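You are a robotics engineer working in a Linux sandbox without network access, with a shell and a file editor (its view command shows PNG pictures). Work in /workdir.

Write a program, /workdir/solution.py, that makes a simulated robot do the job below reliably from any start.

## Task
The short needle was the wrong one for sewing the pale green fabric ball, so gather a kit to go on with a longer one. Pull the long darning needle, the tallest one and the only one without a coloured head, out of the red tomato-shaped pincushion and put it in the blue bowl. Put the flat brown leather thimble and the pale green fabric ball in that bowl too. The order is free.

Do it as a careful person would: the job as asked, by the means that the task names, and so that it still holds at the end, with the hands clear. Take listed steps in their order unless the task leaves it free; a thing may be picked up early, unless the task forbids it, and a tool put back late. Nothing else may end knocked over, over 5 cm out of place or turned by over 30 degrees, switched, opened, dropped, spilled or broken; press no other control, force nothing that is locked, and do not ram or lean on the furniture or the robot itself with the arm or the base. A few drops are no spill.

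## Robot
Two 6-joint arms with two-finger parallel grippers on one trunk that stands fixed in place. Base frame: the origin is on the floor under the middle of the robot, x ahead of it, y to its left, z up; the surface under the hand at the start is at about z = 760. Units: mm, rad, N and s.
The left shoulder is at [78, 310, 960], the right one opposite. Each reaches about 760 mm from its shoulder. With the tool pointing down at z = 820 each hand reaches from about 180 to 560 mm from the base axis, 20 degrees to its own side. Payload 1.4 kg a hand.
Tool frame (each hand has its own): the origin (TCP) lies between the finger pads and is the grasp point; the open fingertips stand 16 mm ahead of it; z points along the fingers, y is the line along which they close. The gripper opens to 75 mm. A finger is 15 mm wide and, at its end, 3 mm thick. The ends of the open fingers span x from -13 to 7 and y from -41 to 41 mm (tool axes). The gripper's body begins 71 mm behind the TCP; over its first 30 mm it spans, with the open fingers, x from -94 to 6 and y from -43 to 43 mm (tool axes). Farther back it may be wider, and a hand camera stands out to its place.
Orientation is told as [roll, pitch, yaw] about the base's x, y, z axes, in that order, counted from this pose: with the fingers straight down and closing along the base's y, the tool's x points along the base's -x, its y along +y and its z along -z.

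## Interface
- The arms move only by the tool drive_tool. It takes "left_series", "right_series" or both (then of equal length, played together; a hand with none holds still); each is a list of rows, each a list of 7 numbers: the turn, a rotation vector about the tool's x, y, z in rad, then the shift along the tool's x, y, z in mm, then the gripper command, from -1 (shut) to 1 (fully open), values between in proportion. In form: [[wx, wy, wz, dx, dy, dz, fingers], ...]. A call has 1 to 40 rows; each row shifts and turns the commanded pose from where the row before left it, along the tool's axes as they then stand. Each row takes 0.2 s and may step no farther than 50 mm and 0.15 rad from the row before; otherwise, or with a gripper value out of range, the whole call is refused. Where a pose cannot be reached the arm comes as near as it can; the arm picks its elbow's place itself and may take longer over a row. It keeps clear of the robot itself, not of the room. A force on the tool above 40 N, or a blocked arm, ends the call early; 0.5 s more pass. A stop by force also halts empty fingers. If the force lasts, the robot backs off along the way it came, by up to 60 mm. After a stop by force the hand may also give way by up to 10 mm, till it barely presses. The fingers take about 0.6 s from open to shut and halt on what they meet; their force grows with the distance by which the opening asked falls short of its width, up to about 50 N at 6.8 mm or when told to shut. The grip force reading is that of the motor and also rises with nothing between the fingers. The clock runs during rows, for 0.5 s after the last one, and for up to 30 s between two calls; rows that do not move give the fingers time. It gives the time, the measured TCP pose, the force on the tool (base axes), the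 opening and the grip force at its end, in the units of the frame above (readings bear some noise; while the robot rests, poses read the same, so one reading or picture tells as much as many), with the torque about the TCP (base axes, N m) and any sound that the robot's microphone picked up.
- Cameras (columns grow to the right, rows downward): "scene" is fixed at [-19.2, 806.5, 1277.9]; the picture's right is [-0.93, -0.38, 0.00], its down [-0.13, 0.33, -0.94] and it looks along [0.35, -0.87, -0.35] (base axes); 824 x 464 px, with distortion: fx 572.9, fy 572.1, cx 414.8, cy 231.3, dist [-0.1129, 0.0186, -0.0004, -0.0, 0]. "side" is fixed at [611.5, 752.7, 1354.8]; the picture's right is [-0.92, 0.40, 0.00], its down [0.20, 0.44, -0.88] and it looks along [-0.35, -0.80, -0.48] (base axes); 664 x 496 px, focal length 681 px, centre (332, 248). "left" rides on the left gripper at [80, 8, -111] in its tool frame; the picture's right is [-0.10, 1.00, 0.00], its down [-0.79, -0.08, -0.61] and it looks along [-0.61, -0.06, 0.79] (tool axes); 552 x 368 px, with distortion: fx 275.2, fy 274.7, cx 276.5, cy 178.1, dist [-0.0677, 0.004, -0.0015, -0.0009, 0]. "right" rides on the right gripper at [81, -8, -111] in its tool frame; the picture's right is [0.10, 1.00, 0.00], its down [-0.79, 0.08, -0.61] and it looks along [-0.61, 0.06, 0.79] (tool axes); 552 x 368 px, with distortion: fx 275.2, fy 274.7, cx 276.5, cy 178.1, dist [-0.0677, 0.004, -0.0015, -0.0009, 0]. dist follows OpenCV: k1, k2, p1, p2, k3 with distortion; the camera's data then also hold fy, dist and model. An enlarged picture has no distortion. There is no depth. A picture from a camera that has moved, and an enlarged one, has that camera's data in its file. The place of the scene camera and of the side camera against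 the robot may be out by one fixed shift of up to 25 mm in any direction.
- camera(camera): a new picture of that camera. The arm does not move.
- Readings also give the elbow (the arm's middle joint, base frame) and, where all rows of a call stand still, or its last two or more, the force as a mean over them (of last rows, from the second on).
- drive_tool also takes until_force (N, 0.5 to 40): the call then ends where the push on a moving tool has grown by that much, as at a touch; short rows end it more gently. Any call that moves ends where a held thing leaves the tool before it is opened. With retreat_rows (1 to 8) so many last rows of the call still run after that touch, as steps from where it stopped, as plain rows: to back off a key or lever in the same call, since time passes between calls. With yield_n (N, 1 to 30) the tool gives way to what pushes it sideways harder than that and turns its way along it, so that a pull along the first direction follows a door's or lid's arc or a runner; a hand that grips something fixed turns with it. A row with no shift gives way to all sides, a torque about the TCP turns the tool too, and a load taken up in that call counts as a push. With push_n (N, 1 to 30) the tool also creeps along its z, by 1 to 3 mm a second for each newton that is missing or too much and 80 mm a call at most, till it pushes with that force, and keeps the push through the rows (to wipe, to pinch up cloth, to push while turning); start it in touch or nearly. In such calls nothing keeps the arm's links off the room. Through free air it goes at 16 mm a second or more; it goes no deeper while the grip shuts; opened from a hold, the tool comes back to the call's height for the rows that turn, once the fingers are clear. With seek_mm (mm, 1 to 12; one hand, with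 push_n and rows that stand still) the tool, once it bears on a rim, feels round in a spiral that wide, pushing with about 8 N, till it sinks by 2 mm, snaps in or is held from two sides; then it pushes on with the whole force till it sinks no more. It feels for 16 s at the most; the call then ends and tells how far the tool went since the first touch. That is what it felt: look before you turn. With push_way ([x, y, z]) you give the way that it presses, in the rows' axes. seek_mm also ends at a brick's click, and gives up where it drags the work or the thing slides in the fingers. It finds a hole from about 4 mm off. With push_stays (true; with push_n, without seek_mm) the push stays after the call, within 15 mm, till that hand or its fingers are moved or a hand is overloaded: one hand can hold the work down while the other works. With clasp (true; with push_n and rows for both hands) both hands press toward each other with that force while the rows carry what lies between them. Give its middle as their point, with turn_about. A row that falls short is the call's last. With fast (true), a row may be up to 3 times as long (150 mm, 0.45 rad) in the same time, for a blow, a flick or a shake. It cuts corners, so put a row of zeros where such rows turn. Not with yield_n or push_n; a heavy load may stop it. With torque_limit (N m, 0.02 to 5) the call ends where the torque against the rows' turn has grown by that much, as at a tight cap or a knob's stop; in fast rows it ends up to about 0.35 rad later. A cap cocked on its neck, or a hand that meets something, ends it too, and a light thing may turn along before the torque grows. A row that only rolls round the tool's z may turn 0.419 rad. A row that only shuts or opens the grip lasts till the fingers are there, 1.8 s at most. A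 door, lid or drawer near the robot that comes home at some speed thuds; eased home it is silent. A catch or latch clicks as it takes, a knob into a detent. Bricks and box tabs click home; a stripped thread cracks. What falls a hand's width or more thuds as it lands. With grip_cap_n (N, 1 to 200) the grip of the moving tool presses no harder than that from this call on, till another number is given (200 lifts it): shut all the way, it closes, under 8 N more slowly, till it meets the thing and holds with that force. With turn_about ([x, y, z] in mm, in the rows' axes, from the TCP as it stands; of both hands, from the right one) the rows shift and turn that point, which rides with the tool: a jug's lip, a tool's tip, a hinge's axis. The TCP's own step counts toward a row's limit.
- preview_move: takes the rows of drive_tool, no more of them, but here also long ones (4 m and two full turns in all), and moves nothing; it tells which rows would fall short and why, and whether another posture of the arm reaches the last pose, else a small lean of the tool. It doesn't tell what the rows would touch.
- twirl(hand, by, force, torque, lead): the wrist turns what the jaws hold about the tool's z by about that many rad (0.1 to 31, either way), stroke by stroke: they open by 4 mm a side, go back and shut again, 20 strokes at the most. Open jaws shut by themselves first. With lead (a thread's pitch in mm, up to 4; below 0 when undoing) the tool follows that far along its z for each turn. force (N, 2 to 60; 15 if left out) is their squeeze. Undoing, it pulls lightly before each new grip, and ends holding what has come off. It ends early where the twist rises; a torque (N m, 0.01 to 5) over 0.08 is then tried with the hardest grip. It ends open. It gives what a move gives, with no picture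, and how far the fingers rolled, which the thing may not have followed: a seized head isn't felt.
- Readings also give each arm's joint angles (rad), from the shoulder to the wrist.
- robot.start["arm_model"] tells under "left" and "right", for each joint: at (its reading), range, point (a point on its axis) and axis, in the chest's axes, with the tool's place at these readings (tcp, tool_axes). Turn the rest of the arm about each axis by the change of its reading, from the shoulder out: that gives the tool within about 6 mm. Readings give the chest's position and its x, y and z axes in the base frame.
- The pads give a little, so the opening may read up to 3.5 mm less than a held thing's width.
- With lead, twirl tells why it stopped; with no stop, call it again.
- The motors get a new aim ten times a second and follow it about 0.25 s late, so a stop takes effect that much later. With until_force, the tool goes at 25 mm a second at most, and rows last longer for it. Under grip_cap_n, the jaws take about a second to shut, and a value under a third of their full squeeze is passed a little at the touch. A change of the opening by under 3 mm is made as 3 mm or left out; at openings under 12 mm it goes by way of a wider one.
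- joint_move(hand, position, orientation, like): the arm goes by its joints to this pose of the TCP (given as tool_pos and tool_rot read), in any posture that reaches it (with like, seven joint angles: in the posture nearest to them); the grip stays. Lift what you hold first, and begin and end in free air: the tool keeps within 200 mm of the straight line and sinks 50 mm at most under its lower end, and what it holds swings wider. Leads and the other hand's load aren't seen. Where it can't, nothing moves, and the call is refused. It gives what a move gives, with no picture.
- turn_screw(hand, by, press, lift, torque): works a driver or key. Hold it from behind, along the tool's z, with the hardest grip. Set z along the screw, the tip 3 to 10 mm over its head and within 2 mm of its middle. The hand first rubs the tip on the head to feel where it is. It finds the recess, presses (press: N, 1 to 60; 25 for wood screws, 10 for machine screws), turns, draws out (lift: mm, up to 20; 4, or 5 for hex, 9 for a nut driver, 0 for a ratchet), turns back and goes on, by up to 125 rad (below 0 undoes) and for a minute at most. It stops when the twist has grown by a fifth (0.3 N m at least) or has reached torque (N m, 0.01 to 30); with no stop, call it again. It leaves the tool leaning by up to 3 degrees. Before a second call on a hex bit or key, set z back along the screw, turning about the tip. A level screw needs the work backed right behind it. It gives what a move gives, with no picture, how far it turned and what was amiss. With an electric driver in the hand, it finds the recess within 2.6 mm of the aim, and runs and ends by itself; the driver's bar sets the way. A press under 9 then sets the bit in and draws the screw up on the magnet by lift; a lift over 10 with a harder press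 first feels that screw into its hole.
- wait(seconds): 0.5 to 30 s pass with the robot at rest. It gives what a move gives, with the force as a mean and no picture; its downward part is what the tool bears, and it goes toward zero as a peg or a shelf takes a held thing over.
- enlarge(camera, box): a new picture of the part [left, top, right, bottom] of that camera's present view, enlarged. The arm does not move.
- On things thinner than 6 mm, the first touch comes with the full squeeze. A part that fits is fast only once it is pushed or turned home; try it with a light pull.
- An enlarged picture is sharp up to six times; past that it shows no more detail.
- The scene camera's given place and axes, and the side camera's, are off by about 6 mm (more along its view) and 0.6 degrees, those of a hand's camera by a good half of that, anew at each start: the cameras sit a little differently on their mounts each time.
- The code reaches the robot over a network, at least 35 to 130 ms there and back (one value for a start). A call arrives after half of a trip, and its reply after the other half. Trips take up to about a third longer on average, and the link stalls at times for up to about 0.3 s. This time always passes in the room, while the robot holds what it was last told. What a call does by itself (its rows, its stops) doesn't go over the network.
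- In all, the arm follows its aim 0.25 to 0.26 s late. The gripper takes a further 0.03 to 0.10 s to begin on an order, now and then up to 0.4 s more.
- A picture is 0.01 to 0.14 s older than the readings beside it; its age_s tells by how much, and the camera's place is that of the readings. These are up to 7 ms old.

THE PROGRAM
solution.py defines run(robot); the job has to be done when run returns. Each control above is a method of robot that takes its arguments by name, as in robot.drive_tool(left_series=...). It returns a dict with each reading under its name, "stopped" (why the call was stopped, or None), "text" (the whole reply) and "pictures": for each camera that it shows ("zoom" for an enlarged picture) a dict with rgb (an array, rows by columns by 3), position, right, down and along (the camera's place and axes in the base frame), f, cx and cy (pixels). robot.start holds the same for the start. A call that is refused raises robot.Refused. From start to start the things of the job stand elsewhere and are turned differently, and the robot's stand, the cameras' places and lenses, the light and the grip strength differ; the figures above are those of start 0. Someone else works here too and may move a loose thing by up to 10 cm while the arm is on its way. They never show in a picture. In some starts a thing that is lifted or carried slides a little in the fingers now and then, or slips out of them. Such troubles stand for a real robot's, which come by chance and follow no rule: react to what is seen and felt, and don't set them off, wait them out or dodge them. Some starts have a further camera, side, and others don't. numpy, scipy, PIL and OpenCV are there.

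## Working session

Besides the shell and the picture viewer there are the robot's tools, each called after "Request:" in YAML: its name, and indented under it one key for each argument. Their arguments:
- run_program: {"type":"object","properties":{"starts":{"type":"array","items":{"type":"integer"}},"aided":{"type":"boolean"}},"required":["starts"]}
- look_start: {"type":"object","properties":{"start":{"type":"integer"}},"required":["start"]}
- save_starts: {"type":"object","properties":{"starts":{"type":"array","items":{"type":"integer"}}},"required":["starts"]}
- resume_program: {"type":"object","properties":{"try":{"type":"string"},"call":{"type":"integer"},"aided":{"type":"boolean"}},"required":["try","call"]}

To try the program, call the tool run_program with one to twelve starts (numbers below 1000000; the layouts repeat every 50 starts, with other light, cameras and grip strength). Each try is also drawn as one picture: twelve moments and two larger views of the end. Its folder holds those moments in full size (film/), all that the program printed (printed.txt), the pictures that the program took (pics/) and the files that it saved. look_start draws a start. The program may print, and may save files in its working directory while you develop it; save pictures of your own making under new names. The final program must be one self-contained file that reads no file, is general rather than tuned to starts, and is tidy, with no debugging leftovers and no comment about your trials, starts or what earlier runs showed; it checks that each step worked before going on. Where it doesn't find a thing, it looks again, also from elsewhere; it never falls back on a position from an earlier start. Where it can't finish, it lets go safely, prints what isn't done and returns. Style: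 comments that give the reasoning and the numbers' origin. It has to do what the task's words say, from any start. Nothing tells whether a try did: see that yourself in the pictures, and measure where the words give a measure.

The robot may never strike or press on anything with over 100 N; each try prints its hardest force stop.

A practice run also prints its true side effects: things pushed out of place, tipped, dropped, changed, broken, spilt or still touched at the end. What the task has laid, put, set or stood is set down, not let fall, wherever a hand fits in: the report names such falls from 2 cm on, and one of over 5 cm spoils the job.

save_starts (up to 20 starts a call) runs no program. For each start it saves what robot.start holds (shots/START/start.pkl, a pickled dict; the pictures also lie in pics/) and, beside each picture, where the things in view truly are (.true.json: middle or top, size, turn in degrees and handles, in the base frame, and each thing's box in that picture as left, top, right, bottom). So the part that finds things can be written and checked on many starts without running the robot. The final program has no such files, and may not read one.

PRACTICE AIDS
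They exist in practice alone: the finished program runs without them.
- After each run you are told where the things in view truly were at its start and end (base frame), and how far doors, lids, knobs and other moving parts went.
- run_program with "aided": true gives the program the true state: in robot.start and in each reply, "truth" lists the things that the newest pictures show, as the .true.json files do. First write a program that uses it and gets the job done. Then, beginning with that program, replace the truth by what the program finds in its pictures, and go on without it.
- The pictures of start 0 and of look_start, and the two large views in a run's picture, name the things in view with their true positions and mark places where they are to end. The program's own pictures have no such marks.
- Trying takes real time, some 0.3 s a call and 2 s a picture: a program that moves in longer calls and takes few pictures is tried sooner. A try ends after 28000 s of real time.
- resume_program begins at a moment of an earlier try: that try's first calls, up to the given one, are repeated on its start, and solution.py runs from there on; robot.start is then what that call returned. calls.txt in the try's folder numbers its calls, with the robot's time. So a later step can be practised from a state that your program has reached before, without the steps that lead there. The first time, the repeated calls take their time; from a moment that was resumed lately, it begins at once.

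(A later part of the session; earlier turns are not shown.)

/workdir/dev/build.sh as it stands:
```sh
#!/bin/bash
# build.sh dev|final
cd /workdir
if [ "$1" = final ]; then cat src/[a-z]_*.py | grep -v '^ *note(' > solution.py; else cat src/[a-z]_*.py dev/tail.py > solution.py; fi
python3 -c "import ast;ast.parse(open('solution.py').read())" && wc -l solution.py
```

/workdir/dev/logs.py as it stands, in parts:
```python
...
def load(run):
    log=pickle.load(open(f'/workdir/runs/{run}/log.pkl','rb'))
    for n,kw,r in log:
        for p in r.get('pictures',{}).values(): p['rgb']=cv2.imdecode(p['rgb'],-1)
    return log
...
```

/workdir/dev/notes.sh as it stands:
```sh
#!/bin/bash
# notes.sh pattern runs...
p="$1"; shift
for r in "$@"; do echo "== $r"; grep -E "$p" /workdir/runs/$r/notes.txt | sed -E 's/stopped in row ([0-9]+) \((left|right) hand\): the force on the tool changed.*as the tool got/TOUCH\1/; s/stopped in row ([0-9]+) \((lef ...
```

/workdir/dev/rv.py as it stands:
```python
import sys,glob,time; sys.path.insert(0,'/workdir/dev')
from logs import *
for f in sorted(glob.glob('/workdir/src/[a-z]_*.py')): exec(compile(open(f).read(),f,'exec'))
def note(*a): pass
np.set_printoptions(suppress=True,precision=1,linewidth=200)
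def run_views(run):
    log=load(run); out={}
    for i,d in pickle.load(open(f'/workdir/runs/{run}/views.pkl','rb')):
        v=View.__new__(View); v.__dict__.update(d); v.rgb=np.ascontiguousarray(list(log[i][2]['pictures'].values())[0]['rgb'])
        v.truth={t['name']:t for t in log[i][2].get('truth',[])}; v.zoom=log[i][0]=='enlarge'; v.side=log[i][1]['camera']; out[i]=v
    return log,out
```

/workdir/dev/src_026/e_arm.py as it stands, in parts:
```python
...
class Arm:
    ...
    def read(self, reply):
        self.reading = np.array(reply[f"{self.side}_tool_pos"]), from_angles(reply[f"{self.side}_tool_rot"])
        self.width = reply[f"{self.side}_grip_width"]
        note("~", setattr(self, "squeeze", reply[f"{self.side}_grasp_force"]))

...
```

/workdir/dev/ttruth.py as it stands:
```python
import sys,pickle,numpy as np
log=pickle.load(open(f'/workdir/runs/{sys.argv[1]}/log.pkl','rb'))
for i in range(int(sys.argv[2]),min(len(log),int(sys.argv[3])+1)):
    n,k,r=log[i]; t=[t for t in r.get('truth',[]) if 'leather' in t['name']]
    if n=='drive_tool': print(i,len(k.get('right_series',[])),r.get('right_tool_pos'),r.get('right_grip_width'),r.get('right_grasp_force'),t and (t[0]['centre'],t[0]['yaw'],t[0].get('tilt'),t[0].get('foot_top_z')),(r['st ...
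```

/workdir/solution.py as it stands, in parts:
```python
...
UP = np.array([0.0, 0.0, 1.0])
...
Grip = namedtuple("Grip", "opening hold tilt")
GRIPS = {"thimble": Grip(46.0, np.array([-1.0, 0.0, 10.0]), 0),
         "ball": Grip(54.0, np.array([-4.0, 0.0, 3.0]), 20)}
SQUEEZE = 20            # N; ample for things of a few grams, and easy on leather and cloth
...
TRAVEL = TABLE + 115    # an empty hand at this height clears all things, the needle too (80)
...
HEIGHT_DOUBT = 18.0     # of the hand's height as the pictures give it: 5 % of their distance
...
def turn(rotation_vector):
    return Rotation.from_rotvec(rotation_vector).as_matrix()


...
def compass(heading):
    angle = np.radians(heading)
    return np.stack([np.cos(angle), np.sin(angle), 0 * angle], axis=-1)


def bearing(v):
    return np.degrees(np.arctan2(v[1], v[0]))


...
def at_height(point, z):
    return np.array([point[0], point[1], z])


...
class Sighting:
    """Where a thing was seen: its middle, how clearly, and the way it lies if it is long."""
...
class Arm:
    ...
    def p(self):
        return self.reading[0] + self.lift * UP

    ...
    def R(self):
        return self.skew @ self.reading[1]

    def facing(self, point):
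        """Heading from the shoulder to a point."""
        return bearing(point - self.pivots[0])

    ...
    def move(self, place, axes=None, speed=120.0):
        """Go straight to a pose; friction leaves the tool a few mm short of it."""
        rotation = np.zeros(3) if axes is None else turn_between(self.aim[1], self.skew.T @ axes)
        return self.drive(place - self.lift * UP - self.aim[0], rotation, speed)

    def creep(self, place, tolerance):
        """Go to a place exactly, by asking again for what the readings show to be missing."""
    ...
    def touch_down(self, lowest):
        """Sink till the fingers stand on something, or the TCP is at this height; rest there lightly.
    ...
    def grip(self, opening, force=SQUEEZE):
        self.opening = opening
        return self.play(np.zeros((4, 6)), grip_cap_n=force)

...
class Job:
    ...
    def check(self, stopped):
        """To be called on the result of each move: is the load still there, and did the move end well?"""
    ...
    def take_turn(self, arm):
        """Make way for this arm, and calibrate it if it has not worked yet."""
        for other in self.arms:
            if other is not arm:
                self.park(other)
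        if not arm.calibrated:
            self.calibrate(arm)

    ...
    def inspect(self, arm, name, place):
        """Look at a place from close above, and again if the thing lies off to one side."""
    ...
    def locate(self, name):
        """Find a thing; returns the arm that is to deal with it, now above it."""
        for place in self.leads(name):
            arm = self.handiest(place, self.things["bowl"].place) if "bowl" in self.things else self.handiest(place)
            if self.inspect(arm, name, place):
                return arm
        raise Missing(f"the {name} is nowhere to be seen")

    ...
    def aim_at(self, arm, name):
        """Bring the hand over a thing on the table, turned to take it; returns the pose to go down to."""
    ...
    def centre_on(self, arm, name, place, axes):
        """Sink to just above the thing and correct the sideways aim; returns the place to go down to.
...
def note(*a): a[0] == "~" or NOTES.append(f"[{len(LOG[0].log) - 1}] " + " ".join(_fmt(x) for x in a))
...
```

```bash
cd /workdir && python3 dev/slide.py ball '018*' '021*' '027*' '028*' | sed -E 's#/[0-9]+( |$)# #g'
```

```text
018:14  z 0.6 0,0/26.2 0,1/24.3 0,1/24.3 -0,0/24.3 -0,1/24.3 -0,1/24.3 
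018:15  z-2.6 0,0/23.8 0,1/23.3 1,5/23.3 1,4/23.3 1,5/23.3 1,3/23.3 
018:16  z 2.8 0,0/24.8 0,1/24.5 1,1/24.5 1,0/24.5 1,1/24.5 1,0/24.5 
018:17  z 2.7 0,0/25.1 0,0/24.6 1,3/24.6 1,2/24.6 0,2/24.6 0,2/24.6 
018:18  z 4.1 0,0/27.6 -1,1/25.0 -4,-3/25.0 -4,-4/25.0 -4,-4/25.0 -3,-4/25.0 
018:19  z 4.1 0,0/25.3 1,-0/24.2 1,0/24.2 1,0/24.2 0,0/24.2 1,-0/24.2 
018:21  z 6.5 0,0/24.1 1,-0/22.6 -7,-5/22.6 -6,-5/22.6 -7,-5/22.6 -7,-5/22.6 
018:22  z 2.9 0,0/24.8 1,0/24.4 1,3/24.4 1,3/24.1 2,2/23.8 2,2/23.8 
018:23  z 2.9 0,0/26.2 1,1/24.3 0,3/24.3 1,2/24.3 0,3/24.3 0,3/24.3 
018:24  z 1.8 0,0/25.7 1,1/24.3 0,-0/24.3 0,-0/24.3 0,-0/24.3 0,-1/24.3 
018:25  z 1.3 0,0/24.8 1,1/24.5 0,2/24.5 -0,2/24.5 -0,2/24.5 -0,2/24.5 
021:12  z 5.4 0,0/24.0 1,1/24.0 5,3/23.6 6,3/23.6 5,3/23.6 5,2/23.6 
021:16  z 2.5 0,0/25.7 1,1/24.7 1,1/24.7 1,2/24.7 1,1/24.7 1,1/24.5 
021:20  z 7.6 0,0/24.8 1,1/24.8 7,2/24.8 8,2/24.8 8,1/24.8 8,2/24.8 
021:21  z 7.7 0,0/24.4 1,1/24.4 -3,-1/24.4 -3,-1/24.4 -3,-1/24.4 -4,-1/24.4 
021:25  z 1.4 0,0/25.5 1,1/24.8 1,1/24.5 1,1/24.5 1,0/24.5 1,0/24.5 
021:9   z 1.4 0,0/25.2 -0,0/24.5 -0,-0/24.5 -1,-0/24.5 0,-0/24.5 0,-1/24.5 
027:2   z 2.6 0,0/25.2 1,1/24.5 -1,1/24.5 -0,-0/24.5 0,-0/24.5 -1,-0/24.5 
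027:20  z 6.1 0,0/24.1 0,1/23.4 -2,2/23.4 -2,2/23.4 -2,2/23.4 -2,1/23.4 
027:21  z 8.2 0,0/25.5 1,1/23.7 0,-1/23.7 -0,-1/23.7 0,-1/23.7 0,-1/23.7 
027:25  z 2.4 0,0/24.8 0,1/24.5 0,3/24.5 0,3/24.5 1,3/24.5 -0,3/24.1 
027:7   z 4.5 0,0/25.3 1,1/24.6 -0,4/24.6 0,4/24.6 0,3/24.6 -0,2/24.6 
027:9   z 1.6 0,0/26.5 0,1/24.8 -0,2/24.5 -0,2/24.5 -0,2/24.5 -0,2/24.5 
028:26  z 6.4 0,0/25.4 -0,1/24.8 -2,1/24.8 -4,1/24.8 -4,1/24.8 -3,1/24.8 
028:27  z 4.9 0,0/25.3 -1,1/23.8 4,2/23.8 4,2/23.8 5,1/23.8 5,1/23.8 
028:28  z 4.7 0,0/24.5 1,-1/24.0 1,-1/24.0 2,-1/24.0 2,-1/24.0 1,-1/24.0 
028:29  z 3.4 0,0/26.6 -0,1/23.8 1,3/23.8 -0,4/23.8 -1,3/23.8 0,2/23.8 0,3/23.8 
028:50  z 4.5 0,0/24.1 -0,1/23.9 -6,2/23.9 -5,2/23.9 -6,2/23.9 -6,2/23.9 
028:51  z 5.5 0,0/25.1 1,0/24.6 -0,3/24.4 0,2/24.4 -0,3/24.4 -1,3/24.4 
028:53  z 7.9 0,0/23.9 1,0/23.5 6,1/23.5 6,1/23.5 6,0/23.5 6,1/23.5 
028:54  z 3.3 0,0/24.0 1,1/23.5 1,2/23.5 2,2/23.5 2,1/23.5 1,2/23.5 
```

```bash
cd /workdir && for r in 024_start16 024_start21 025_start16; do echo == $r; cut -c1-200 runs/$r/printed.txt | head -30; done; python3 - <<'E'
import pickle
log=pickle.load(open('/workdir/runs/028_start28/log.pkl','rb'))
print([t for t in log[78][2]['truth'] if 'leather' in t['name']])
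E
ls dev
```

```text
== 024_start16
thimble 20 ['ok 18.7', 'ok 18.5', 'ok 18.7']
ball 20 ['ok 24.7', 'ok 24.5', 'ok 24.0']
thimble 200 ['ok 16.3', 'ok 16.2', 'ok 16.3']
thimble 20 ['ok 18.5', 'ok 18.5', '[317] the thimble is not in the fingers']
ball 20 ['ok 23.6', 'ok 23.8', 'ok 23.6']
thimble 200 ['[403] the thimble is no longer where it was', '[411] the thimble is no longer where it was', '[419] the thimble is no longer where it was']
== 024_start21
thimble 20 ['[27] the thimble is not in the fingers', '[44] the thimble is not in the fingers', 'ok 19.2']
ball 20 ['ok 23.3', 'ok 22.9', 'ok 23.7']
thimble 200 ['[166] the thimble is not in the fingers', '[182] the thimble is not in the fingers', '[205] the thimble is not in the fingers']
thimble 20 ['[237] the thimble is not in the fingers', '[263] the thimble is not in the fingers', '[280] the thimble is not in the fingers']
ball 20 ['ok 22.9', 'ok 23.7', 'ok 22.2']
thimble 200 ['[420] the fingers did not get down beside the thimble', '[441] the thimble is not in the fingers', '[464] the thimble is not in the fingers']
== 025_start16
[{'name': 'leather thimble', 'centre': [463.0, -271.0, 766.0], 'size': [46.0, 25.0, 12.0], 'yaw': -178.0, 'tilt': 0, 'foot_top_z': [760.0, 773.0]}]
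aim.py
ba.py
ba_004_start0.pkl
ba_004_start3.pkl
base.py
build.sh
c_fabr.png
c_leat.png
calls.py
collect.py
exp1.py
exp_pinch.py
hook_aside.py
kin.py
logs.py
m.png
m1.png
m2.png
m3.png
mont.py
moves.py
notes.sh
ntruth.py
ov.py
pics.py
pivot.py
reach.py
rv.py
slide.py
src_010
src_012
src_018
src_026
stat.py
summ.py
t1.py
t2.py
t3.py
t_adj.py
t_cross.py
t_depth.py
t_det.py
t_ik.py
t_needle.py
t_plan.py
t_show.py
t_touch.py
tail.py
tile.py
tips.py
ttruth.py
zooms.py
```

```bash
cd /workdir && cat > dev/exp_hold.py <<'E'

CONFIGS = [(5, 0, 0), (20, 0, 0), (20, 12, 0), (20, -12, 0), (20, 0, 90), (10, 0, 0), (5, 12, 0), (8, 0, 90)]
def _run(robot):
    global SQUEEZE
    job = Job(robot); arm = job.arms[1]; job.take_turn(arm)
    def truth():
        for n, k, r in robot.log[::-1][:1]:
            for t in r.get('truth', []):
                if 'leather' in t['name']: return t
        return {}
    res = {}
    real_sight = job.sight
    for force, along, swing in CONFIGS * 2:
        out = []
        try:
            job.load = None
            job.inspect(arm, "thimble", job.things["thimble"].place) or job.locate("thimble")
            GRIPS["thimble"] = Grip(75.0 if swing else 46.0, np.array([-1.0, 0.0, 10.0]), 0)
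            def sight(a, name, near):
                s = real_sight(a, name, near)
                if s and name == "thimble": s.heading += swing
                return s
            job.sight = sight
            job.things["thimble"].heading += swing
            for _ in range(2):
                place = job.centre_on(arm, "thimble", *job.aim_at(arm, "thimble"))
                place = place - along * compass(truth().get('yaw', 0))
                job.check(arm.creep(place + HEIGHT_DOUBT * UP, 2.0) or arm.touch_down(place[2] - HEIGHT_DOUBT))
                error = np.clip(place[2] - arm.p[2], -HEIGHT_DOUBT, HEIGHT_DOUBT); arm.lift += error
                if abs(error) < 7: break
            job.sight = real_sight
            arm.grip(0.0, force); i0 = len(robot.log) - 1
            out.append('%.1f/%.0fN' % (arm.width, arm.squeeze))
            base, R0 = arm.p.copy(), arm.R.copy()
            arm.move(base + 45 * UP, speed=50)
            way = np.array([-20.0, -130, 0]) if base[1] > -300 else np.array([20.0, 130, 0])
            sgn = 1 if bearing(-R0[:, 0]) < arm.facing(base) else -1
            for c in range(6):
                if arm.width < 3: break
                t = truth(); out.append('%.1f:%s' % (arm.width, t.get('tilt')))
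                arm.move(base + 50 * UP + way * (c % 2 == 0), turn(sgn * 0.7 * (c % 2 == 0) * UP) @ R0, speed=80)
            if arm.width < 3: out.append('LOST')
            else:
                out.append('%.1f:%s' % (arm.width, truth().get('tilt')))
                arm.move(base + 15 * UP, speed=40); arm.creep(base + 2 * UP, 2)
            arm.grip(min(75, arm.width + 20)); arm.move(at_height(arm.p, TRAVEL))
            t = [t for n, k, r in robot.log for t in r.get('truth', []) if 'leather' in t['name']][-1]
            job.things["thimble"] = Sighting(at_height(t['centre'], 766.0), 1.0)
            note('EXP', (force, along, swing), i0, ' '.join(out))
        except Trouble as e:
            job.sight = real_sight
            note('EXP', (force, along, swing), str(e)[:50])
E
dev/build.sh dev && cat dev/exp_hold.py >> solution.py
```

```text
1373 solution.py
```

Request:
run_program:
  starts: [28,54,53]
  aided: true

```text
start 28: the program ran to its end; ended at 738 s after 468 calls; force stops 0; side effects: thimble was dropped, not set down; leather thimble was let fall 5 cm into its place; picture: runs/029_start28/film.png
truly, at the start (base frame, mm): scrap bowl middle [408.0, -50.0, 782.0], turned -155.0 degrees; leather thimble middle [463.0, -271.0, 766.0], turned -178.0 degrees; fabric ball middle [380.0, -180.0, 775.0], turned -90.0 degrees; pot of finished beads middle [630.0, 415.0, 790.0], turned 10.0 degrees; finished fabric bead middle [630.0, 415.0, 777.0], turned -90.0 degrees; finished fabric bead middle [630.0, 443.0, 777.0], turned -90.0 degrees; finished fabric bead middle [630.0, 386.0, 777.0], turned -90.0 degrees; finished fabric bead middle [655.0, 429.0, 777.0], turned -90.0 degrees; finished fabric bead middle [655.0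, 400.0, 777.0], turned -90.0 degrees; bail of the pot of finished beads middle [680.0, 424.0, 822.0], turned to -0.0 degrees (shut 0.0, open 165.0); sewing box lid middle [691.0, -331.0, 813.0], turned to -0.0 degrees (shut 0.0, open 93.0); small thread reel middle [667.0, -462.0, 898.0], turned -90.0 degrees; sewing box middle [692.0, -331.0, 785.0], turned -91.0 degrees; pincushion middle [520.0, 100.0, 782.0], turned 90.0 degrees
truly, at the end (base frame, mm): scrap bowl middle [408.0, -50.0, 782.0], turned -155.0 degrees; leather thimble middle [481.0, -252.0, 766.0], turned -116.0 degrees; fabric ball middle [380.0, -180.0, 775.0], turned -90.0 degrees; sewing box lid middle [691.0, -331.0, 813.0], turned to -0.0 degrees (shut 0.0, open 93.0); sewing box middle [692.0, -331.0, 785.0], turned -91.0 degrees; small thread reel middle [667.0, -462.0, 898.0], turned -90.0 degrees; stray fabric scrap middle [684.0, -59.0, 766.0], its own corners [[678.0, -45.0, 766.0], [677.0, -67.0, 766.0], [689.0, -68.0, 766.0], [690.0, -57.0, 766.0]], 100% lying open; fabric scrap middle [730.0, -126.0, 766.0], its own corners [[727.0, -121.0, 766.0], [725.0, -131.0, 766.0], [732.0, -134.0, 766.0], [735.0, -120.0, 767.0]], 100% lying open; fabric scrap middle [745.0, -124.0, 766.0], its own corners [[736.0, -119.0, 767.0], [734.0, -128.0, 766.0], [753.0, -129.0, 766.0], [759.0, -120.0, 766.0]], 100% lying open; fabric scrap middle [749.0, -116.0, 766.0], its own corners [[740.0, -111.0, 766.0], [737.0, -121.0, 766.0], [760.0, -122.0, 766.0], [760.0, -111.0, 766.0]], 100% lying open; fabric scrap middle [748.0, -108.0, 766.0], its own corners [[743.0, -107.0, 766.0], [743.0, -113.0, 766.0], [753.0, -112.0, 766.0], [752.0, -102.0, 766.0]], 100% lying open; fabric scrap middle [762.0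, -102.0, 766.0], its own corners [[759.0, -89.0, 766.0], [758.0, -112.0, 766.0], [762.0, -112.0, 766.0], [770.0, -94.0, 767.0]], 100% lying open; fabric scrap middle [772.0, -114.0, 766.0], its own corners [[763.0, -109.0, 766.0], [765.0, -117.0, 766.0], [783.0, -121.0, 767.0], [777.0, -110.0, 766.0]], 100% lying open; fabric scrap middle [775.0, -101.0, 766.0], its own corners [[766.0, -100.0, 766.0], [770.0, -108.0, 766.0], [782.0, -102.0, 766.0], [781.0, -92.0, 766.0]], 100% lying open; fabric scrap middle [769.0, -87.0, 766.0], its own corners [[766.0, -80.0, 766.0], [762.0, -91.0, 766.0], [770.0, -94.0, 766.0], [777.0, -83.0, 766.0]], 100% lying open; fabric scrap middle [774.0, -93.0, 766.0], its own corners [[776.0, -85.0, 766.0], [768.0, -98.0, 766.0], [773.0, -100.0, 766.0], [780.0, -88.0, 766.0]], 100% lying open
truly, parts that move: bail of the pot of finished beads turns from 0 (shut) to 165 (open) degrees: -0 at the start, -0 to -0 on the way, -0 at the end; sewing box lid turns from 0 (shut) to 93 (open) degrees: -0 at the start, -0 to -0 on the way, -0 at the end; second drawer of the notions chest slides from 0 (shut) to 140 (open) mm: 0 at the start, 0 to 0 on the way, 0 at the end; third drawer of the notions chest slides from 0 (shut) to 140 (open) mm: 0 at the start, 0 to 0 on the way, 0 at the end; top drawer of the notions chest slides from 0 (shut) to 140 (open) mm: 0 at the start, 0 to 0 on the way, 0 at the end; bail of the small aluminium pot turns from 0 (shut) to 165 (open) degrees: -0 at the start, -0 to -0 on the way, -0 at the end; bottom drawer of the notions chest slides from 0 (shut) to 140 (open) mm: 0 at the start, 0 to 0 on the way, 0 at the end; lid of the recipe box turns from 0 (shut) to 110 (open) degrees: -0 at the start, -0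 to -0 on the way, -0 at the end

start 54: the program ran to its end; ended at 898 s after 630 calls; force stops 0; side effects: leather thimble was let fall 5 cm into its place; picture: runs/029_start54/film.png
truly, at the start (base frame, mm): scrap bowl middle [488.0, -6.0, 782.0], turned 92.0 degrees; leather thimble middle [551.0, -184.0, 766.0], turned -97.0 degrees; fabric ball middle [430.0, -130.0, 775.0], turned -90.0 degrees
truly, at the end (base frame, mm): long darning needle middle [583.0, 169.0, 811.0], turned -124.0 degrees; scrap bowl middle [488.0, -6.0, 782.0], turned 92.0 degrees; leather thimble middle [538.0, -297.0, 764.0], turned -60.0 degrees; fabric ball middle [430.0, -130.0, 775.0], turned -90.0 degrees; threaded needle middle [429.0, -138.0, 781.0], turned 83.0 degrees; sewing box lid middle [742.0, -281.0, 813.0], turned to -0.0 degrees (shut 0.0, open 93.0); sewing box middle [742.0, -281.0, 785.0], turned -91.0 degrees; button middle [789.0, -406.0, 827.0], turned 150.0 degrees; third drawer of the notions chest middle [781.0, -460.0, 833.0], slid to 0.0 (shut 0.0, open 140.0); second drawer of the notions chest middle [781.0, -460.0, 889.0], slid to 0.0 (shut 0.0, open 140.0); bottom drawer of the notions chest middle [781.0, -460.0, 777.0], slid to 0.0 (shut 0.0, open 140.0); button middle [791.0, -463.0, 826.0], turned -170.0 degrees; top drawer of the notions chest middle [781.0, -460.0, 945.0], slid to 0.0 (shut 0.0, open 140.0); notions chest middle [785.0, -460.0, 874.0], turned -90.0 degrees; flat box for recipe sheets middle [798.0, -446.0, 994.0], turned -90.0 degrees; lid of the recipe box middle [796.0, -446.0, 1001.0], turned to -0.0 degrees (shut 0.0, open 110.0)
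truly, parts that move: sewing box lid turns from 0 (shut) to 93 (open) degrees: -0 at the start, -0 to -0 on the way, -0 at the end; bail of the small aluminium pot turns from 0 (shut) to 165 (open) degrees: -0 at the start, -0 to -0 on the way, -0 at the end; third drawer of the notions chest slides from 0 (shut) to 140 (open) mm: 0 at the start, 0 to 0 on the way, 0 at the end; bottom drawer of the notions chest slides from 0 (shut) to 140 (open) mm: 0 at the start, 0 to 0 on the way, 0 at the end; second drawer of the notions chest slides from 0 (shut) to 140 (open) mm: 0 at the start, 0 to 0 on the way, 0 at the end; top drawer of the notions chest slides from 0 (shut) to 140 (open) mm: 0 at the start, 0 to 0 on the way, 0 at the end; lid of the recipe box turns from 0 (shut) to 110 (open) degrees: -0 at the start, -0 to -0 on the way, -0 at the end; winder crank turns from 0 (shut) to 360 (open) degrees: 0 at the start, 0 to 0 on the way, 0 at the end

start 53: the program ran to its end; ended at 734 s after 460 calls; force stops 0; side effects: none; picture: runs/029_start53/film.png
truly, at the start (base frame, mm): scrap bowl middle [409.0, 14.0, 782.0], turned -96.0 degrees; leather thimble middle [454.0, -257.0, 766.0], turned 66.0 degrees; fabric ball middle [430.0, -130.0, 775.0], turned -90.0 degrees; small thread reel middle [717.0, -412.0, 898.0], turned -90.0 degrees
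truly, at the end (base frame, mm): scrap bowl middle [409.0, 14.0, 782.0], turned -96.0 degrees; leather thimble middle [440.0, -319.0, 764.0], turned -172.0 degrees; fabric ball middle [430.0, -130.0, 775.0], turned -90.0 degrees; small thread reel middle [652.0, -246.0, 785.0], turned -90.0 degrees; small thread reel middle [717.0, -412.0, 898.0], turned -90.0 degrees; sewing box lid middle [742.0, -281.0, 813.0], turned to -0.0 degrees (shut 0.0, open 93.0); sewing box middle [742.0, -281.0, 785.0], turned -91.0 degrees; second drawer of the notions chest middle [782.0, -460.0, 889.0], slid to 0.0 (shut 0.0, open 140.0); third drawer of the notions chest middle [782.0, -460.0, 833.0], slid to 0.0 (shut 0.0, open 140.0); top drawer of the notions chest middle [782.0, -460.0, 945.0], slid to 0.0 (shut 0.0, open 140.0); bottom drawer of the notions chest middle [782.0, -460.0, 777.0], slid to 0.0 (shut 0.0, open 140.0); button middle [792.0, -462.0, 826.0], turned -170.0 degrees; notions chest middle [785.0, -460.0, 874.0], turned -90.0 degrees; thread spool middle [668.0, -640.0, 797.0], turned -90.0 degrees; flat box for recipe sheets middle [798.0, -446.0, 994.0], turned -90.0 degrees; lid of the recipe box middle [797.0, -446.0, 1001.0], turned to -0.0 degrees (shut 0.0, open 110.0)
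truly, parts that move: sewing box lid turns from 0 (shut) to 93 (open) degrees: -0 at the start, -0 to -0 on the way, -0 at the end; second drawer of the notions chest slides from 0 (shut) to 140 (open) mm: 0 at the start, 0 to 0 on the way, 0 at the end; top drawer of the notions chest slides from 0 (shut) to 140 (open) mm: 0 at the start, 0 to 0 on the way, 0 at the end; third drawer of the notions chest slides from 0 (shut) to 140 (open) mm: 0 at the start, 0 to 0 on the way, 0 at the end; bottom drawer of the notions chest slides from 0 (shut) to 140 (open) mm: 0 at the start, 0 to 0 on the way, 0 at the end; lid of the recipe box turns from 0 (shut) to 110 (open) degrees: -0 at the start, -0 to -0 on the way, -0 at the end; winder crank turns from 0 (shut) to 360 (open) degrees: 0 at the start, 0 to 0 on the way, 0 at the end
```

```bash
cd /workdir && for r in 28 54 53; do echo == $r; grep EXP runs/029_start$r/notes.txt | cut -d' ' -f3- | sort -s -k1,3; done
```

```text
== 28
(10 0 0) 175 20.5/8N 20.5:170 20.5:170 20.5:170 20.5:170 20.5:170 20.5:170 20.5:170
(10 0 0) 396 20.5/8N 20.5:5 20.5:5 20.5:4 20.5:5 20.5:4 20.5:5 20.5:4
(20 -12 0) 117 18.5/16N 18.5:169 18.5:167 18.5:168 18.5:167 18.5:168 18.5:167 18.5:168
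(20 -12 0) 344 18.2/17N 18.2:2 17.8:7 17.8:7 17.8:7 17.8:7 17.8:7 17.8:7
(20 0 0) 57 19.0/17N 19.0:5 19.0:5 LOST
(20 0 0) 285 18.8/17N 18.5:7 18.5:7 18.5:6 18.5:7 18.0:14 LOST
(20 0 90) 146 37.5/18N 37.5:169 37.2:170 37.2:170 37.2:170 37.2:170 37.2:170 37.2:170
(20 0 90) 373 37.2/16N 37.2:1 6.0:0 LOST
(20 12 0) 82 19.2/18N 19.2:169 19.2:168 19.2:169 9.8:90 9.8:90 9.8:90 9.8:90
(20 12 0) 314 19.2/18N 19.2:170 16.2:146 16.2:146 16.2:145 16.2:146 LOST
(5 0 0) 28 20.5/8N 20.5:2 20.5:2 20.5:0 20.5:2 20.5:0 20.0:17 20.0:15
(5 0 0) 262 21.2/5N 21.2:169 21.2:170 LOST
(5 12 0) 205 22.0/5N 22.0:170 21.8:166 21.8:166 21.8:166 6.5:172 LOST
(5 12 0) 428 23.0/3N 23.0:2 20.5:7 21.0:7 21.0:7 21.0:9 21.0:10 21.0:9
(8 0 90) 232 41.8/6N 41.8:168 40.8:170 40.8:171 40.8:170 40.8:170 40.8:170 40.8:170
(8 0 90) 457 42.0/5N 41.8:1 41.8:1 41.8:1 41.8:1 41.8:1 41.8:1 41.8:1
== 54
(10 0 0) 220 0.8/0N LOST
(10 0 0) 549 20.2/9N 20.2:167 20.2:168 20.2:168 20.2:168 20.2:168 20.2:168 20.2:168
(20 -12 0) 134 7.6/19N 7.6:90 7.6:91 7.6:90 7.6:91 7.6:90 7.6:92 7.6:90
(20 -12 0) 467 19.2/16N 18.9:170 18.9:170 18.9:169 18.9:170 18.9:169 18.9:170 18.9:169
(20 0 0) 56 18.6/16N 18.6:168 18.6:167 18.6:168 18.6:167 17.8:162 17.8:161 17.8:161
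(20 0 0) 380 1.1/0N LOST
(20 0 90) 180 0.8/0N LOST
(20 0 90) 518 37.8/16N 37.8:169 37.8:170 37.8:169 37.5:169 37.3:171 37.3:169 37.3:172
(20 12 0) 89 18.9/16N 18.9:169 18.9:168 18.4:163 18.4:162 18.4:163 18.4:162 18.4:162
(20 12 0) 419 0.0/0N LOST
(5 0 0) 28 20.5/9N 20.5:1 20.5:1 20.5:7 20.2:6 20.2:7 LOST
(5 0 0) 343 0.0/0N LOST
(5 12 0) 262 0.0/0N LOST
(5 12 0) 583 20.5/8N 20.5:171 20.5:171 20.5:171 20.2:167 20.2:168 20.2:167 20.0:162
(8 0 90) 303 0.0/0N LOST
(8 0 90) 616 41.9/6N 41.9:167 41.9:168 41.6:168 41.6:168 39.2:170 39.2:170 39.2:170
== 53
(10 0 0) 161 19.7/10N 19.7:2 19.7:3 19.7:1 19.7:6 19.5:11 LOST
(10 0 0) 393 20.0/10N 20.0:171 19.9:165 19.7:165 LOST
(20 -12 0) 112 17.6/17N 17.6:169 17.6:170 17.6:168 LOST
(20 -12 0) 334 18.1/16N 18.1:168 18.1:167 18.1:167 18.1:167 18.1:167 18.1:167 18.1:167
(20 0 0) 58 18.5/16N 18.5:1 18.5:1 LOST
(20 0 0) 278 18.8/17N 18.8:1 18.8:2 18.8:1 18.8:2 18.8:0 18.3:8 18.3:7
(20 0 90) 137 37.5/16N 37.1:1 37.1:3 5.0:0 LOST
(20 0 90) 363 37.8/17N 37.7:171 37.7:170 37.7:169 37.7:170 37.7:169 37.7:170 37.7:169
(20 12 0) 83 18.8/17N 18.3:164 18.3:165 18.3:164 18.3:165 18.3:163 18.3:164 18.3:163
(20 12 0) 308 19.3/16N 19.3:2 18.9:10 4.2:172 LOST
(5 0 0) 29 20.7/7N 20.6:2 20.6:2 20.6:4 20.4:11 20.4:11 20.4:11 20.4:11
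(5 0 0) 246 21.7/4N 21.7:1 21.7:1 21.7:0 21.7:2 21.7:0 21.7:2 21.7:0
(5 12 0) 189 21.6/6N 21.6:1 21.6:1 21.6:1 21.6:1 21.6:1 21.6:1 21.6:1
(5 12 0) 420 21.8/4N 21.8:171 21.8:169 21.7:165 21.7:164 21.7:165 21.7:164 21.7:165
(8 0 90) 219 40.9/6N 40.9:2 40.9:3 40.9:0 40.9:4 12.9:0 LOST
(8 0 90) 449 41.0/7N 41.0:169 41.0:171 41.2:169 41.2:171 41.2:169 41.2:171 41.2:169
```

```bash
cd /workdir && python3 - <<'E'
import pickle
for run in ('029_start28','029_start54','029_start53'):
    log=pickle.load(open(f'/workdir/runs/{run}/log.pkl','rb')); last=None; print(run)
    for i,(n,k,r) in enumerate(log):
        T=[t for t in r.get('truth',[]) if 'leather' in t['name']]
        if not T: continue
        c=T[0]['centre']
        if last and last[1][2]-c[2]>20 and c[2]<772 : print('  fall',last[0],i,last[1],c,r['right_grip_width'],(r['stopped'] or '')[:60],[r[k] for k in r if 'sound' in k or 'hear' in k])
        last=(i,c)
    print('  end',last)
E
python3 dev/ttruth.py 029_start54 170 182; python3 dev/ttruth.py 029_start54 212 221; dev/notes.sh 'centre|!!' 029_start54 | sed -n 8,24p
```

```text
029_start28
  fall 59 60 [442.0, -396.0, 812.0] [454.0, -325.0, 764.0] 0.0 stopped in row 8 (right hand): the held thing left the tool; []
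  fall 125 126 [456.0, -328.0, 786.0] [453.0, -329.0, 765.0] 18.5  []
  fall 154 155 [458.0, -330.0, 786.0] [455.0, -330.0, 765.0] 37.2  []
  fall 183 184 [457.0, -327.0, 787.0] [453.0, -328.0, 766.0] 20.5  []
  fall 209 210 [475.0, -189.0, 818.0] [478.0, -201.0, 764.0] 6.5 stopped in row 5 (right hand): the held thing left the tool; []
  fall 264 265 [459.0, -327.0, 808.0] [473.0, -235.0, 766.0] 0.0 stopped in row 8 (right hand): the held thing left the tool; []
  fall 290 291 [473.0, -238.0, 817.0] [473.0, -240.0, 764.0] 0.0 stopped in row 1 (right hand): the held thing left the tool; []
  fall 319 320 [475.0, -244.0, 815.0] [464.0, -316.0, 766.0] 0.0 stopped in row 8 (right hand): the held thing left the tool; []
  fall 374 375 [461.0, -318.0, 802.0] [482.0, -248.0, 766.0] 6.0 stopped in row 8 (right hand): the held thing left the tool; []
  fall 465 466 [484.0, -252.0, 789.0] [481.0, -252.0, 768.0] 41.8  []
  end (468, [481.0, -252.0, 766.0])
029_start54
  fall 33 34 [548.0, -188.0, 810.0] [537.0, -302.0, 764.0] 0.0 stopped in row 10 (right hand): the held thing left the tool []
  end (630, [538.0, -297.0, 764.0])
029_start53
  fall 60 61 [431.0, -373.0, 814.0] [459.0, -262.0, 764.0] 1.0 stopped in row 10 (right hand): the held thing left the tool []
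  fall 115 116 [462.0, -265.0, 816.0] [440.0, -331.0, 766.0] 0.0 stopped in row 8 (right hand): the held thing left the tool; []
  fall 139 140 [459.0, -210.0, 817.0] [451.0, -273.0, 766.0] 5.0 stopped in row 8 (right hand): the held thing left the tool; []
  fall 166 167 [446.0, -272.0, 817.0] [444.0, -416.0, 766.0] 0.8 stopped in row 10 (right hand): the held thing left the tool []
  fall 223 224 [465.0, -301.0, 815.0] [466.0, -330.0, 766.0] 12.9 stopped in row 5 (right hand): the held thing left the tool; []
  fall 310 311 [476.0, -216.0, 817.0] [461.0, -231.0, 764.0] 4.2 stopped in row 5 (right hand): the held thing left the tool; []
  fall 396 397 [461.0, -235.0, 816.0] [445.0, -319.0, 764.0] 2.1 stopped in row 10 (right hand): the held thing left the tool []
  end (460, [440.0, -319.0, 764.0])
172 6 [521.0, -314.4, 836.3] 75.1 0.0 ([531.0, -304.0, 764.0], -50.0, 169, [754.0, 774.0]) 
175 2 [518.3, -313.4, 832.9] 75.1 0.0 ([531.0, -304.0, 764.0], -50.0, 169, [754.0, 774.0]) 
176 4 [522.2, -313.3, 827.7] 75.1 0.1 ([531.0, -304.0, 764.0], -50.0, 169, [754.0, 774.0]) 
177 3 [518.7, -312.8, 819.1] 75.1 0.0 ([531.0, -304.0, 764.0], -50.0, 169, [754.0, 774.0]) 
178 3 [521.5, -313.0, 816.6] 75.1 0.0 ([531.0, -304.0, 764.0], -50.0, 169, [754.0, 774.0]) 
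179 3 [518.0, -312.9, 816.8] 75.1 0.1 ([531.0, -304.0, 764.0], -50.0, 169, [754.0, 774.0]) 
180 4 [517.4, -312.9, 817.7] 0.8 0.0 ([531.0, -304.0, 764.0], -50.0, 169, [754.0, 774.0]) 
181 7 [515.4, -314.0, 860.9] 0.8 0.0 ([531.0, -304.0, 764.0], -50.0, 169, [754.0, 774.0]) 
182 4 [515.6, -314.1, 861.5] 20.8 0.0 ([531.0, -304.0, 764.0], -50.0, 169, [754.0, 774.0]) 
212 6 [527.0, -287.5, 839.9] 48.3 0.1 ([531.0, -304.0, 764.0], -50.0, 169, [754.0, 774.0]) 
215 2 [522.1, -288.8, 829.7] 45.1 0.0 ([531.0, -304.0, 764.0], -50.0, 169, [754.0, 774.0]) 
216 4 [524.4, -291.4, 822.4] 45.1 0.0 ([531.0, -304.0, 764.0], -50.0, 169, [754.0, 774.0]) 
217 3 [521.8, -291.0, 814.5] 45.1 0.0 ([531.0, -304.0, 764.0], -50.0, 169, [754.0, 774.0]) 
218 3 [524.9, -291.2, 812.6] 45.1 0.0 ([531.0, -304.0, 764.0], -50.0, 169, [754.0, 774.0]) 
219 3 [521.3, -289.9, 812.9] 45.1 0.0 ([531.0, -304.0, 764.0], -50.0, 169, [754.0, 774.0]) 
220 4 [520.8, -290.5, 811.3] 0.8 0.1 ([531.0, -304.0, 764.0], -50.0, 169, [754.0, 774.0]) 
221 6 [521.1, -291.3, 856.3] 0.8 0.0 ([531.0, -304.0, 764.0], -50.0, 169, [754.0, 774.0]) 
[78] centre thimble wander 0.33 roll -0.45 aside 0.64 along 4.17 42.70
[110] centre thimble wander -0.40 roll 0.62 aside -0.82 along 2.44 36.50
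[118] !!  (right hand out of reach, approached as far as the arm can)
[125] centre thimble wander 1.13 roll -1.50 aside 2.04 along 2.92 43.00
[136] !!  (right hand out of reach, approached as far as the arm can)
[138] !!  (right hand out of reach, approached as far as the arm can)
[140] !!  (right hand out of reach, approached as far as the arm can)
[148] !!  (right hand out of reach, approached as far as the arm can)
[149] !!  (right hand out of reach, approached as far as the arm can)
[159] centre thimble wander -0.68 roll 0.87 aside -1.49 along 3.25 45.00
[174] centre thimble wander 1.34 roll -1.62 aside 2.59 along 5.27 47.30
[197] centre thimble wander 0.33 roll -0.40 aside 0.65 along 5.94 46.80
[214] centre thimble wander -0.67 roll 0.92 aside -1.48 along 1.10 41.90
[233] centre thimble wander 2.49 roll -3.12 aside 5.21 along 8.39 45.80
[254] centre thimble wander -1.01 roll 1.47 aside -2.31 along 1.16 39.50
[275] centre thimble wander -3.38 roll 4.04 aside -7.03 along 6.77 47.90
[290] centre thimble wander 3.67 roll -4.70 aside 7.31 along 10.61 44.80
```

```bash
cd /workdir && sed -n '/^\[102\]/,/^\[181\]/p' runs/029_start54/notes.txt | cut -c1-140 | head -50; python3 dev/ttruth.py 029_start54 104 135;  cat dev/calls.py
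```

```text
104 15 [543.8, -291.4, 877.0] 75.1 0.1 ([542.0, -297.0, 764.0], -58.0, 169, [754.0, 774.0]) 
105 3 [540.1, -291.7, 841.9] 75.1 0.0 ([542.0, -297.0, 764.0], -58.0, 169, [754.0, 774.0]) 
108 6 [543.4, -292.1, 805.6] 51.0 0.0 ([542.0, -297.0, 764.0], -58.0, 169, [754.0, 774.0]) 
111 2 [541.3, -292.3, 800.4] 45.1 0.1 ([542.0, -297.0, 764.0], -58.0, 169, [754.0, 774.0]) 
112 4 [548.5, -307.8, 798.8] 45.1 0.1 ([542.0, -297.0, 764.0], -58.0, 169, [754.0, 774.0]) 
113 2 [546.9, -307.4, 793.5] 45.1 0.0 ([542.0, -297.0, 764.0], -58.0, 169, [754.0, 774.0]) 
114 3 [547.9, -307.5, 788.0] 45.1 0.0 ([542.0, -297.0, 764.0], -58.0, 169, [754.0, 774.0]) 
115 3 [548.0, -307.3, 784.5] 45.1 0.1 ([542.0, -297.0, 764.0], -58.0, 169, [754.0, 774.0]) 
116 3 [548.2, -307.4, 784.1] 44.8 0.0 ([542.0, -297.0, 764.0], -58.0, 169, [754.0, 774.0]) 
117 3 [547.8, -307.2, 784.7] 45.1 0.0 ([542.0, -297.0, 764.0], -58.0, 169, [754.0, 774.0]) 
118 6 [548.7, -306.3, 874.3] 45.1 0.1 ([542.0, -297.0, 764.0], -58.0, 169, [754.0, 774.0]) 
119 3 [537.8, -299.9, 874.3] 75.1 0.0 ([542.0, -297.0, 764.0], -58.0, 169, [754.0, 774.0]) 
120 3 [535.9, -298.7, 852.4] 75.1 0.1 ([542.0, -297.0, 764.0], -58.0, 169, [754.0, 774.0]) 
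123 6 [532.0, -291.7, 808.9] 48.1 0.1 ([542.0, -297.0, 764.0], -58.0, 169, [754.0, 774.0]) 
126 2 [536.6, -290.0, 817.2] 45.1 0.0 ([542.0, -297.0, 764.0], -58.0, 169, [754.0, 774.0]) 
127 5 [545.2, -293.9, 802.3] 45.1 0.1 ([542.0, -297.0, 764.0], -58.0, 169, [754.0, 774.0]) 
128 2 [545.3, -299.2, 802.1] 45.1 0.0 ([542.0, -297.0, 764.0], -58.0, 169, [754.0, 774.0]) 
129 3 [544.1, -299.1, 794.3] 45.1 0.1 ([542.0, -297.0, 764.0], -58.0, 169, [754.0, 774.0]) 
130 3 [545.2, -299.3, 786.0] 45.1 0.1 ([542.0, -297.0, 764.0], -58.0, 169, [754.0, 774.0]) 
131 3 [545.0, -300.1, 784.7] 45.1 0.0 ([542.0, -297.0, 764.0], -58.0, 169, [754.0, 774.0]) 
132 3 [545.2, -300.1, 784.3] 44.8 0.0 ([542.0, -297.0, 764.0], -58.0, 169, [754.0, 774.0]) 
133 3 [544.8, -300.1, 785.1] 45.1 0.1 ([542.0, -297.0, 764.0], -58.0, 169, [754.0, 774.0]) 
134 4 [545.4, -301.4, 782.9] 7.6 18.7 ([541.0, -297.0, 772.0], -57.0, 91, [759.0, 785.0]) 
135 6 [541.9, -300.1, 817.4] 7.6 18.8 ([537.0, -297.0, 806.0], -57.0, 90, [793.0, 820.0]) 
import sys,pickle,numpy as np
log=pickle.load(open(f'/workdir/runs/{sys.argv[1]}/log.pkl','rb'))
for i in range(int(sys.argv[2]),min(len(log),int(sys.argv[3])+1)):
    n,k,r=log[i]
    if n=='drive_tool':
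        s='left' if 'left_series' in k else 'right'; rows=np.array(k[s+'_series'])
        print(i,s[0],r['t'],len(rows),'sum',rows[:,3:6].sum(0).round(1),'pos',r[s+'_tool_pos'],'F',r[s+'_force'],'w',r[s+'_grip_width'],r[s+'_grasp_force'],(r['stopped'] or '')[:70])
    else: print(i,n)
```

```bash
cd /workdir && awk -F'[][]' '$2>=128 && $2<=200' runs/029_start54/notes.txt | cut -c1-130 | head -50; python3 dev/calls.py 029_start54 143 172 | cut -c1-130
```

```text
[129] step 7.80 3.70
[130] step 8.30 3.40
[131] step 1.30 10.10
[132] step 0.40 17.70
[136] !!  (right hand out of reach, approached as far as the arm can)
[138] !!  (right hand out of reach, approached as far as the arm can)
[140] !!  (right hand out of reach, approached as far as the arm can)
[148] !!  (right hand out of reach, approached as far as the arm can)
[148] EXP (20 -12 0) 134 7.6/19N 7.6:90 7.6:91 7.6:90 7.6:91 7.6:90 7.6:92 7.6:90
[149] !!  (right hand out of reach, approached as far as the arm can)
[152] sight thimble (([ 527.9 -301.7  766. ] 0.84 306.16 True))
[156] sight thimble (([ 527.9 -304.9  766. ] 0.77 310.97 True))
[159] sight thimble (([ 525.6 -307.3  766. ] 0.76 305.12 True))
[159] centre thimble wander -0.68 roll 0.87 aside -1.49 along 3.25 45.00
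[165] step 3.90 15.44
[171] sight thimble (([ 522.7 -312.8  766. ] 0.77 310.37 True))
[174] sight thimble (([ 517.7 -315.1  766. ] 0.67 307.43 True))
[174] centre thimble wander 1.34 roll -1.62 aside 2.59 along 5.27 47.30
[178] step 2.50 13.10
[183] EXP (20 0 90) 180 0.8/0N LOST
[186] sight thimble (([ 507.2 -299.   766. ] 0.67 304.74 True))
[190] sight thimble (([ 515.7 -286.1  766. ] 0.50 305.47 True))
[194] sight thimble (([ 519.4 -283.8  766. ] 0.53 309.00 True))
[197] sight thimble (([ 516.1 -278.9  766. ] 0.42 309.16 True))
[197] centre thimble wander 0.33 roll -0.40 aside 0.65 along 5.94 46.80
143 r 229.6 3 sum [-3.2  3.2  6.4] pos [548.4, -301.1, 791.5] F [-14.4, 0.2, 0.4] w 7.6 18.8 
144 r 230.7 3 sum [ 1.5 -2.6  6.6] pos [545.4, -300.9, 782.6] F [7.3, -0.3, 0.8] w 7.6 18.8 
145 r 231.7 2 sum [-0.4 -0.3 -2.3] pos [545.1, -301.6, 782.5] F [1.3, 1.2, 0.1] w 7.6 18.5 
146 r 232.7 2 sum [-0.   0.3 -2.4] pos [544.9, -301.5, 782.6] F [1.3, 0.3, -0.7] w 7.6 18.8 
147 r 234.2 4 sum [0. 0. 0.] pos [545.5, -301.8, 784.6] F [-1.8, 0.8, 0.3] w 27.5 0.1 
148 r 235.6 5 sum [  1.8  -1.2 -94.5] pos [544.8, -301.7, 864.6] F [-4.5, 1.8, -0.8] w 27.5 0.1 
149 r 236.6 2 sum [  0.1  -0.1 -19.5] pos [540.5, -302.2, 863.9] F [1.0, 0.2, -1.1] w 27.5 0.1 
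150 r 239.7 13 sum [ 23.1 -16.3 -37. ] pos [509.4, -306.6, 901.0] F [2.8, -0.1, -0.6] w 75.1 0.0 
151 wait
152 camera
153 r 243.4 9 sum [-13.3  -3.6  17.3] pos [527.2, -306.1, 895.2] F [1.0, -0.8, 0.1] w 75.1 0.0 
154 r 244.6 3 sum [ 3.7 -0.1 23. ] pos [526.9, -306.1, 873.4] F [1.9, 0.0, 2.3] w 75.1 0.0 
155 wait
156 camera
157 r 247.7 6 sum [ 9.3 -2.8 46.1] pos [530.4, -308.1, 829.5] F [3.3, 0.5, 1.2] w 75.1 0.1 
158 wait
159 camera
160 r 249.9 2 sum [-0.  -1.5 -0. ] pos [528.5, -307.1, 824.2] F [-10.5, 1.2, -1.0] w 75.1 0.1 
161 r 251.5 5 sum [ 5.2  0.3 19.8] pos [528.9, -307.0, 808.1] F [-2.6, 0.3, 1.7] w 75.1 0.1 
162 r 252.4 2 sum [3.  0.7 3.9] pos [525.5, -307.4, 801.1] F [4.8, 0.0, 0.9] w 75.1 0.0 
163 r 253.4 2 sum [-1.1 -0.8 -2.6] pos [524.9, -308.6, 801.2] F [-4.7, 1.4, 0.4] w 75.1 0.0 
164 r 254.3 2 sum [-2.3 -0.1 -2.3] pos [528.2, -308.7, 805.8] F [-6.4, 0.2, 0.0] w 75.1 0.1 
165 r 255.5 3 sum [ 1.3 -0.1  7.9] pos [529.9, -308.5, 801.9] F [-0.6, 0.4, 1.2] w 75.1 0.0 
166 r 256.7 3 sum [ -1.8   0.2 -11.3] pos [525.6, -308.6, 802.7] F [-3.1, 0.1, -1.1] w 75.1 0.1 
167 r 258.5 6 sum [ -16.8    1.1 -101.7] pos [523.8, -309.2, 899.7] F [-2.0, 0.7, -2.6] w 75.1 0.1 
168 r 259.5 2 sum [-1.3 -0.   0.2] pos [526.4, -309.6, 903.5] F [5.0, -0.3, 1.5] w 75.1 0.1 
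169 r 260.6 3 sum [ 3.7 -0.4 23. ] pos [527.3, -310.5, 884.0] F [10.7, 0.9, 1.7] w 75.1 0.0 
170 wait
171 camera
172 r 263.6 6 sum [16.3 -2.2 44.9] pos [521.0, -314.4, 836.3] F [2.2, 0.5, 0.7] w 75.1 0.0 
```

```bash
cd /workdir && python3 - <<'E'
import pickle,glob,re,numpy as np
for name,key in (('thimble','leather'),('ball','fabric ball'),('needle','darning')):
    out=[]
    for run in sorted(sum((glob.glob('runs/'+g) for g in ('018*','021*','027*','028*')),[])):
        log=pickle.load(open(run+'/log.pkl','rb')); N=open(run+'/notes.txt').read()
        for m in re.finditer(r'\[(\d+)\] set down '+name,N):
            i=int(m.group(1))-2
            T=[t for t in log[i][2].get('truth',[]) if key in t['name']]
            if T: out.append(int(T[0]['foot_top_z'][0]) if name!='ball' else int(T[0]['centre'][2]-15))
    print(name,sorted(out))
# steps
S=[]
for run in sorted(sum((glob.glob('runs/'+g) for g in ('021*','027*','028*','029*')),[])):
    L=re.findall(r'\[(\d+)\] step (\S+) (\S+)',open(run+'/notes.txt').read())
    L=[(int(a),float(b),float(c)) for a,b,c in L]
    for k,(i,a,l) in enumerate(L):
        last=k+1==len(L) or L[k+1][0]!=i+1
        S.append((last,a,l,run[5:],i))
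print('last',np.histogram([s[1] for s in S if s[0]],[-9,0,0.5,1,1.5,2,2.5,3,3.5,4,20])[0])
print([(s[1],s[2],s[3][4:],s[4]) for s in S if s[0] and s[1]>1.5])
print('free lag',np.percentile([s[2] for s in S if s[1]>6],[0,10,50,90,99,100]))
print('small steps with lag>10, not last',[(s[1],s[2]) for s in S if not s[0] and s[1]<3 and s[2]>10][:20])
# things moved by someone
for run in sorted(sum((glob.glob('runs/'+g) for g in ('006*','008*','01[0-8]*','021*','027*','028*')),[])):
    try: log=pickle.load(open(run+'/log.pkl','rb'))
    except: continue
    last={}
    for i,(n,k,r) in enumerate(log):
        for t in r.get('truth',[]):
            if t['name'] in ('scrap bowl','pincushion','leather thimble','fabric ball'):
                c=np.array(t['centre'])
                if t['name'] in last and np.linalg.norm(c-last[t['name']][0])>25 and abs(c[2]-last[t['name']][0][2])<2 and c[2]<{'leather thimble':768,'fabric ball':777}.get(t['name'],785): print(run[5:],t['name'],last[t['name']][1],i,c-last[t['name']][0])
                last[t['name']]=(c,i)
E
```

```text
thimble [825, 826, 826, 829, 830, 831, 831, 832, 833, 833, 833, 834, 834, 834, 834, 835, 835, 835, 836, 836, 836, 836, 836, 836, 837, 837, 838, 838, 839, 841]
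ball [825, 828, 830, 831, 834, 834, 835, 836, 836, 836, 836, 836, 837, 837, 838, 838, 838, 838, 838, 838, 838, 838, 839, 839, 839, 839, 839, 840, 841, 844, 847]
needle [832, 832, 832, 833, 834, 834, 835, 835, 836, 836, 836, 836, 837, 838, 839, 839, 839, 840, 840, 840, 840, 841, 841, 841, 842, 842, 843, 843, 844, 847, 847]
last [ 0 31 48 12  4  1  1  2  2  6]
[(1.6, 13.15, 'start27', 111), (3.9, 15.44, 'start54', 165), (2.5, 13.1, 'start54', 178), (8.1, 15.04, 'start54', 205), (1.9, 14.44, 'start54', 218), (8.4, 14.11, 'start54', 245), (3.3, 14.6, 'start54', 260), (2.4, 13.24, 'start54', 281), (9.5, 12.97, 'start54', 301), (8.1, 15.66, 'start54', 327), (3.8, 18.54, 'start54', 364), (3.2, 14.5, 'start54', 378), (1.6, 14.19, 'start54', 417), (8.1, 1.94, 'start54', 447), (9.0, 1.54, 'start54', 465)]
free lag [-0.14   2.742  5.7   13.56  15.587 15.76 ]
small steps with lag>10, not last [(1.1, 12.2), (0.3, 11.34), (1.2, 10.8), (2.8, 12.0), (1.0, 12.9), (1.7, 11.08), (2.6, 10.2), (2.1, 11.33), (1.7, 11.25), (2.0, 10.5), (0.7, 12.87), (0.3, 12.21), (1.9, 10.81), (2.3, 12.27), (0.8, 11.27), (0.8, 11.38), (1.5, 11.83), (0.7, 12.17), (2.8, 10.05), (2.4, 11.24)]
010_start2 scrap bowl 103 104 [-16.  76.   0.]
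010_start2 scrap bowl 106 107 [-19.  74.   0.]
010_start2 scrap bowl 109 110 [-20.  69.   0.]
010_start2 scrap bowl 112 113 [-21.  64.   0.]
010_start2 scrap bowl 115 116 [-22.  56.   0.]
010_start4 scrap bowl 76 77 [-10.  41.   0.]
012_start11 scrap bowl 23 24 [-4. 62.  0.]
```

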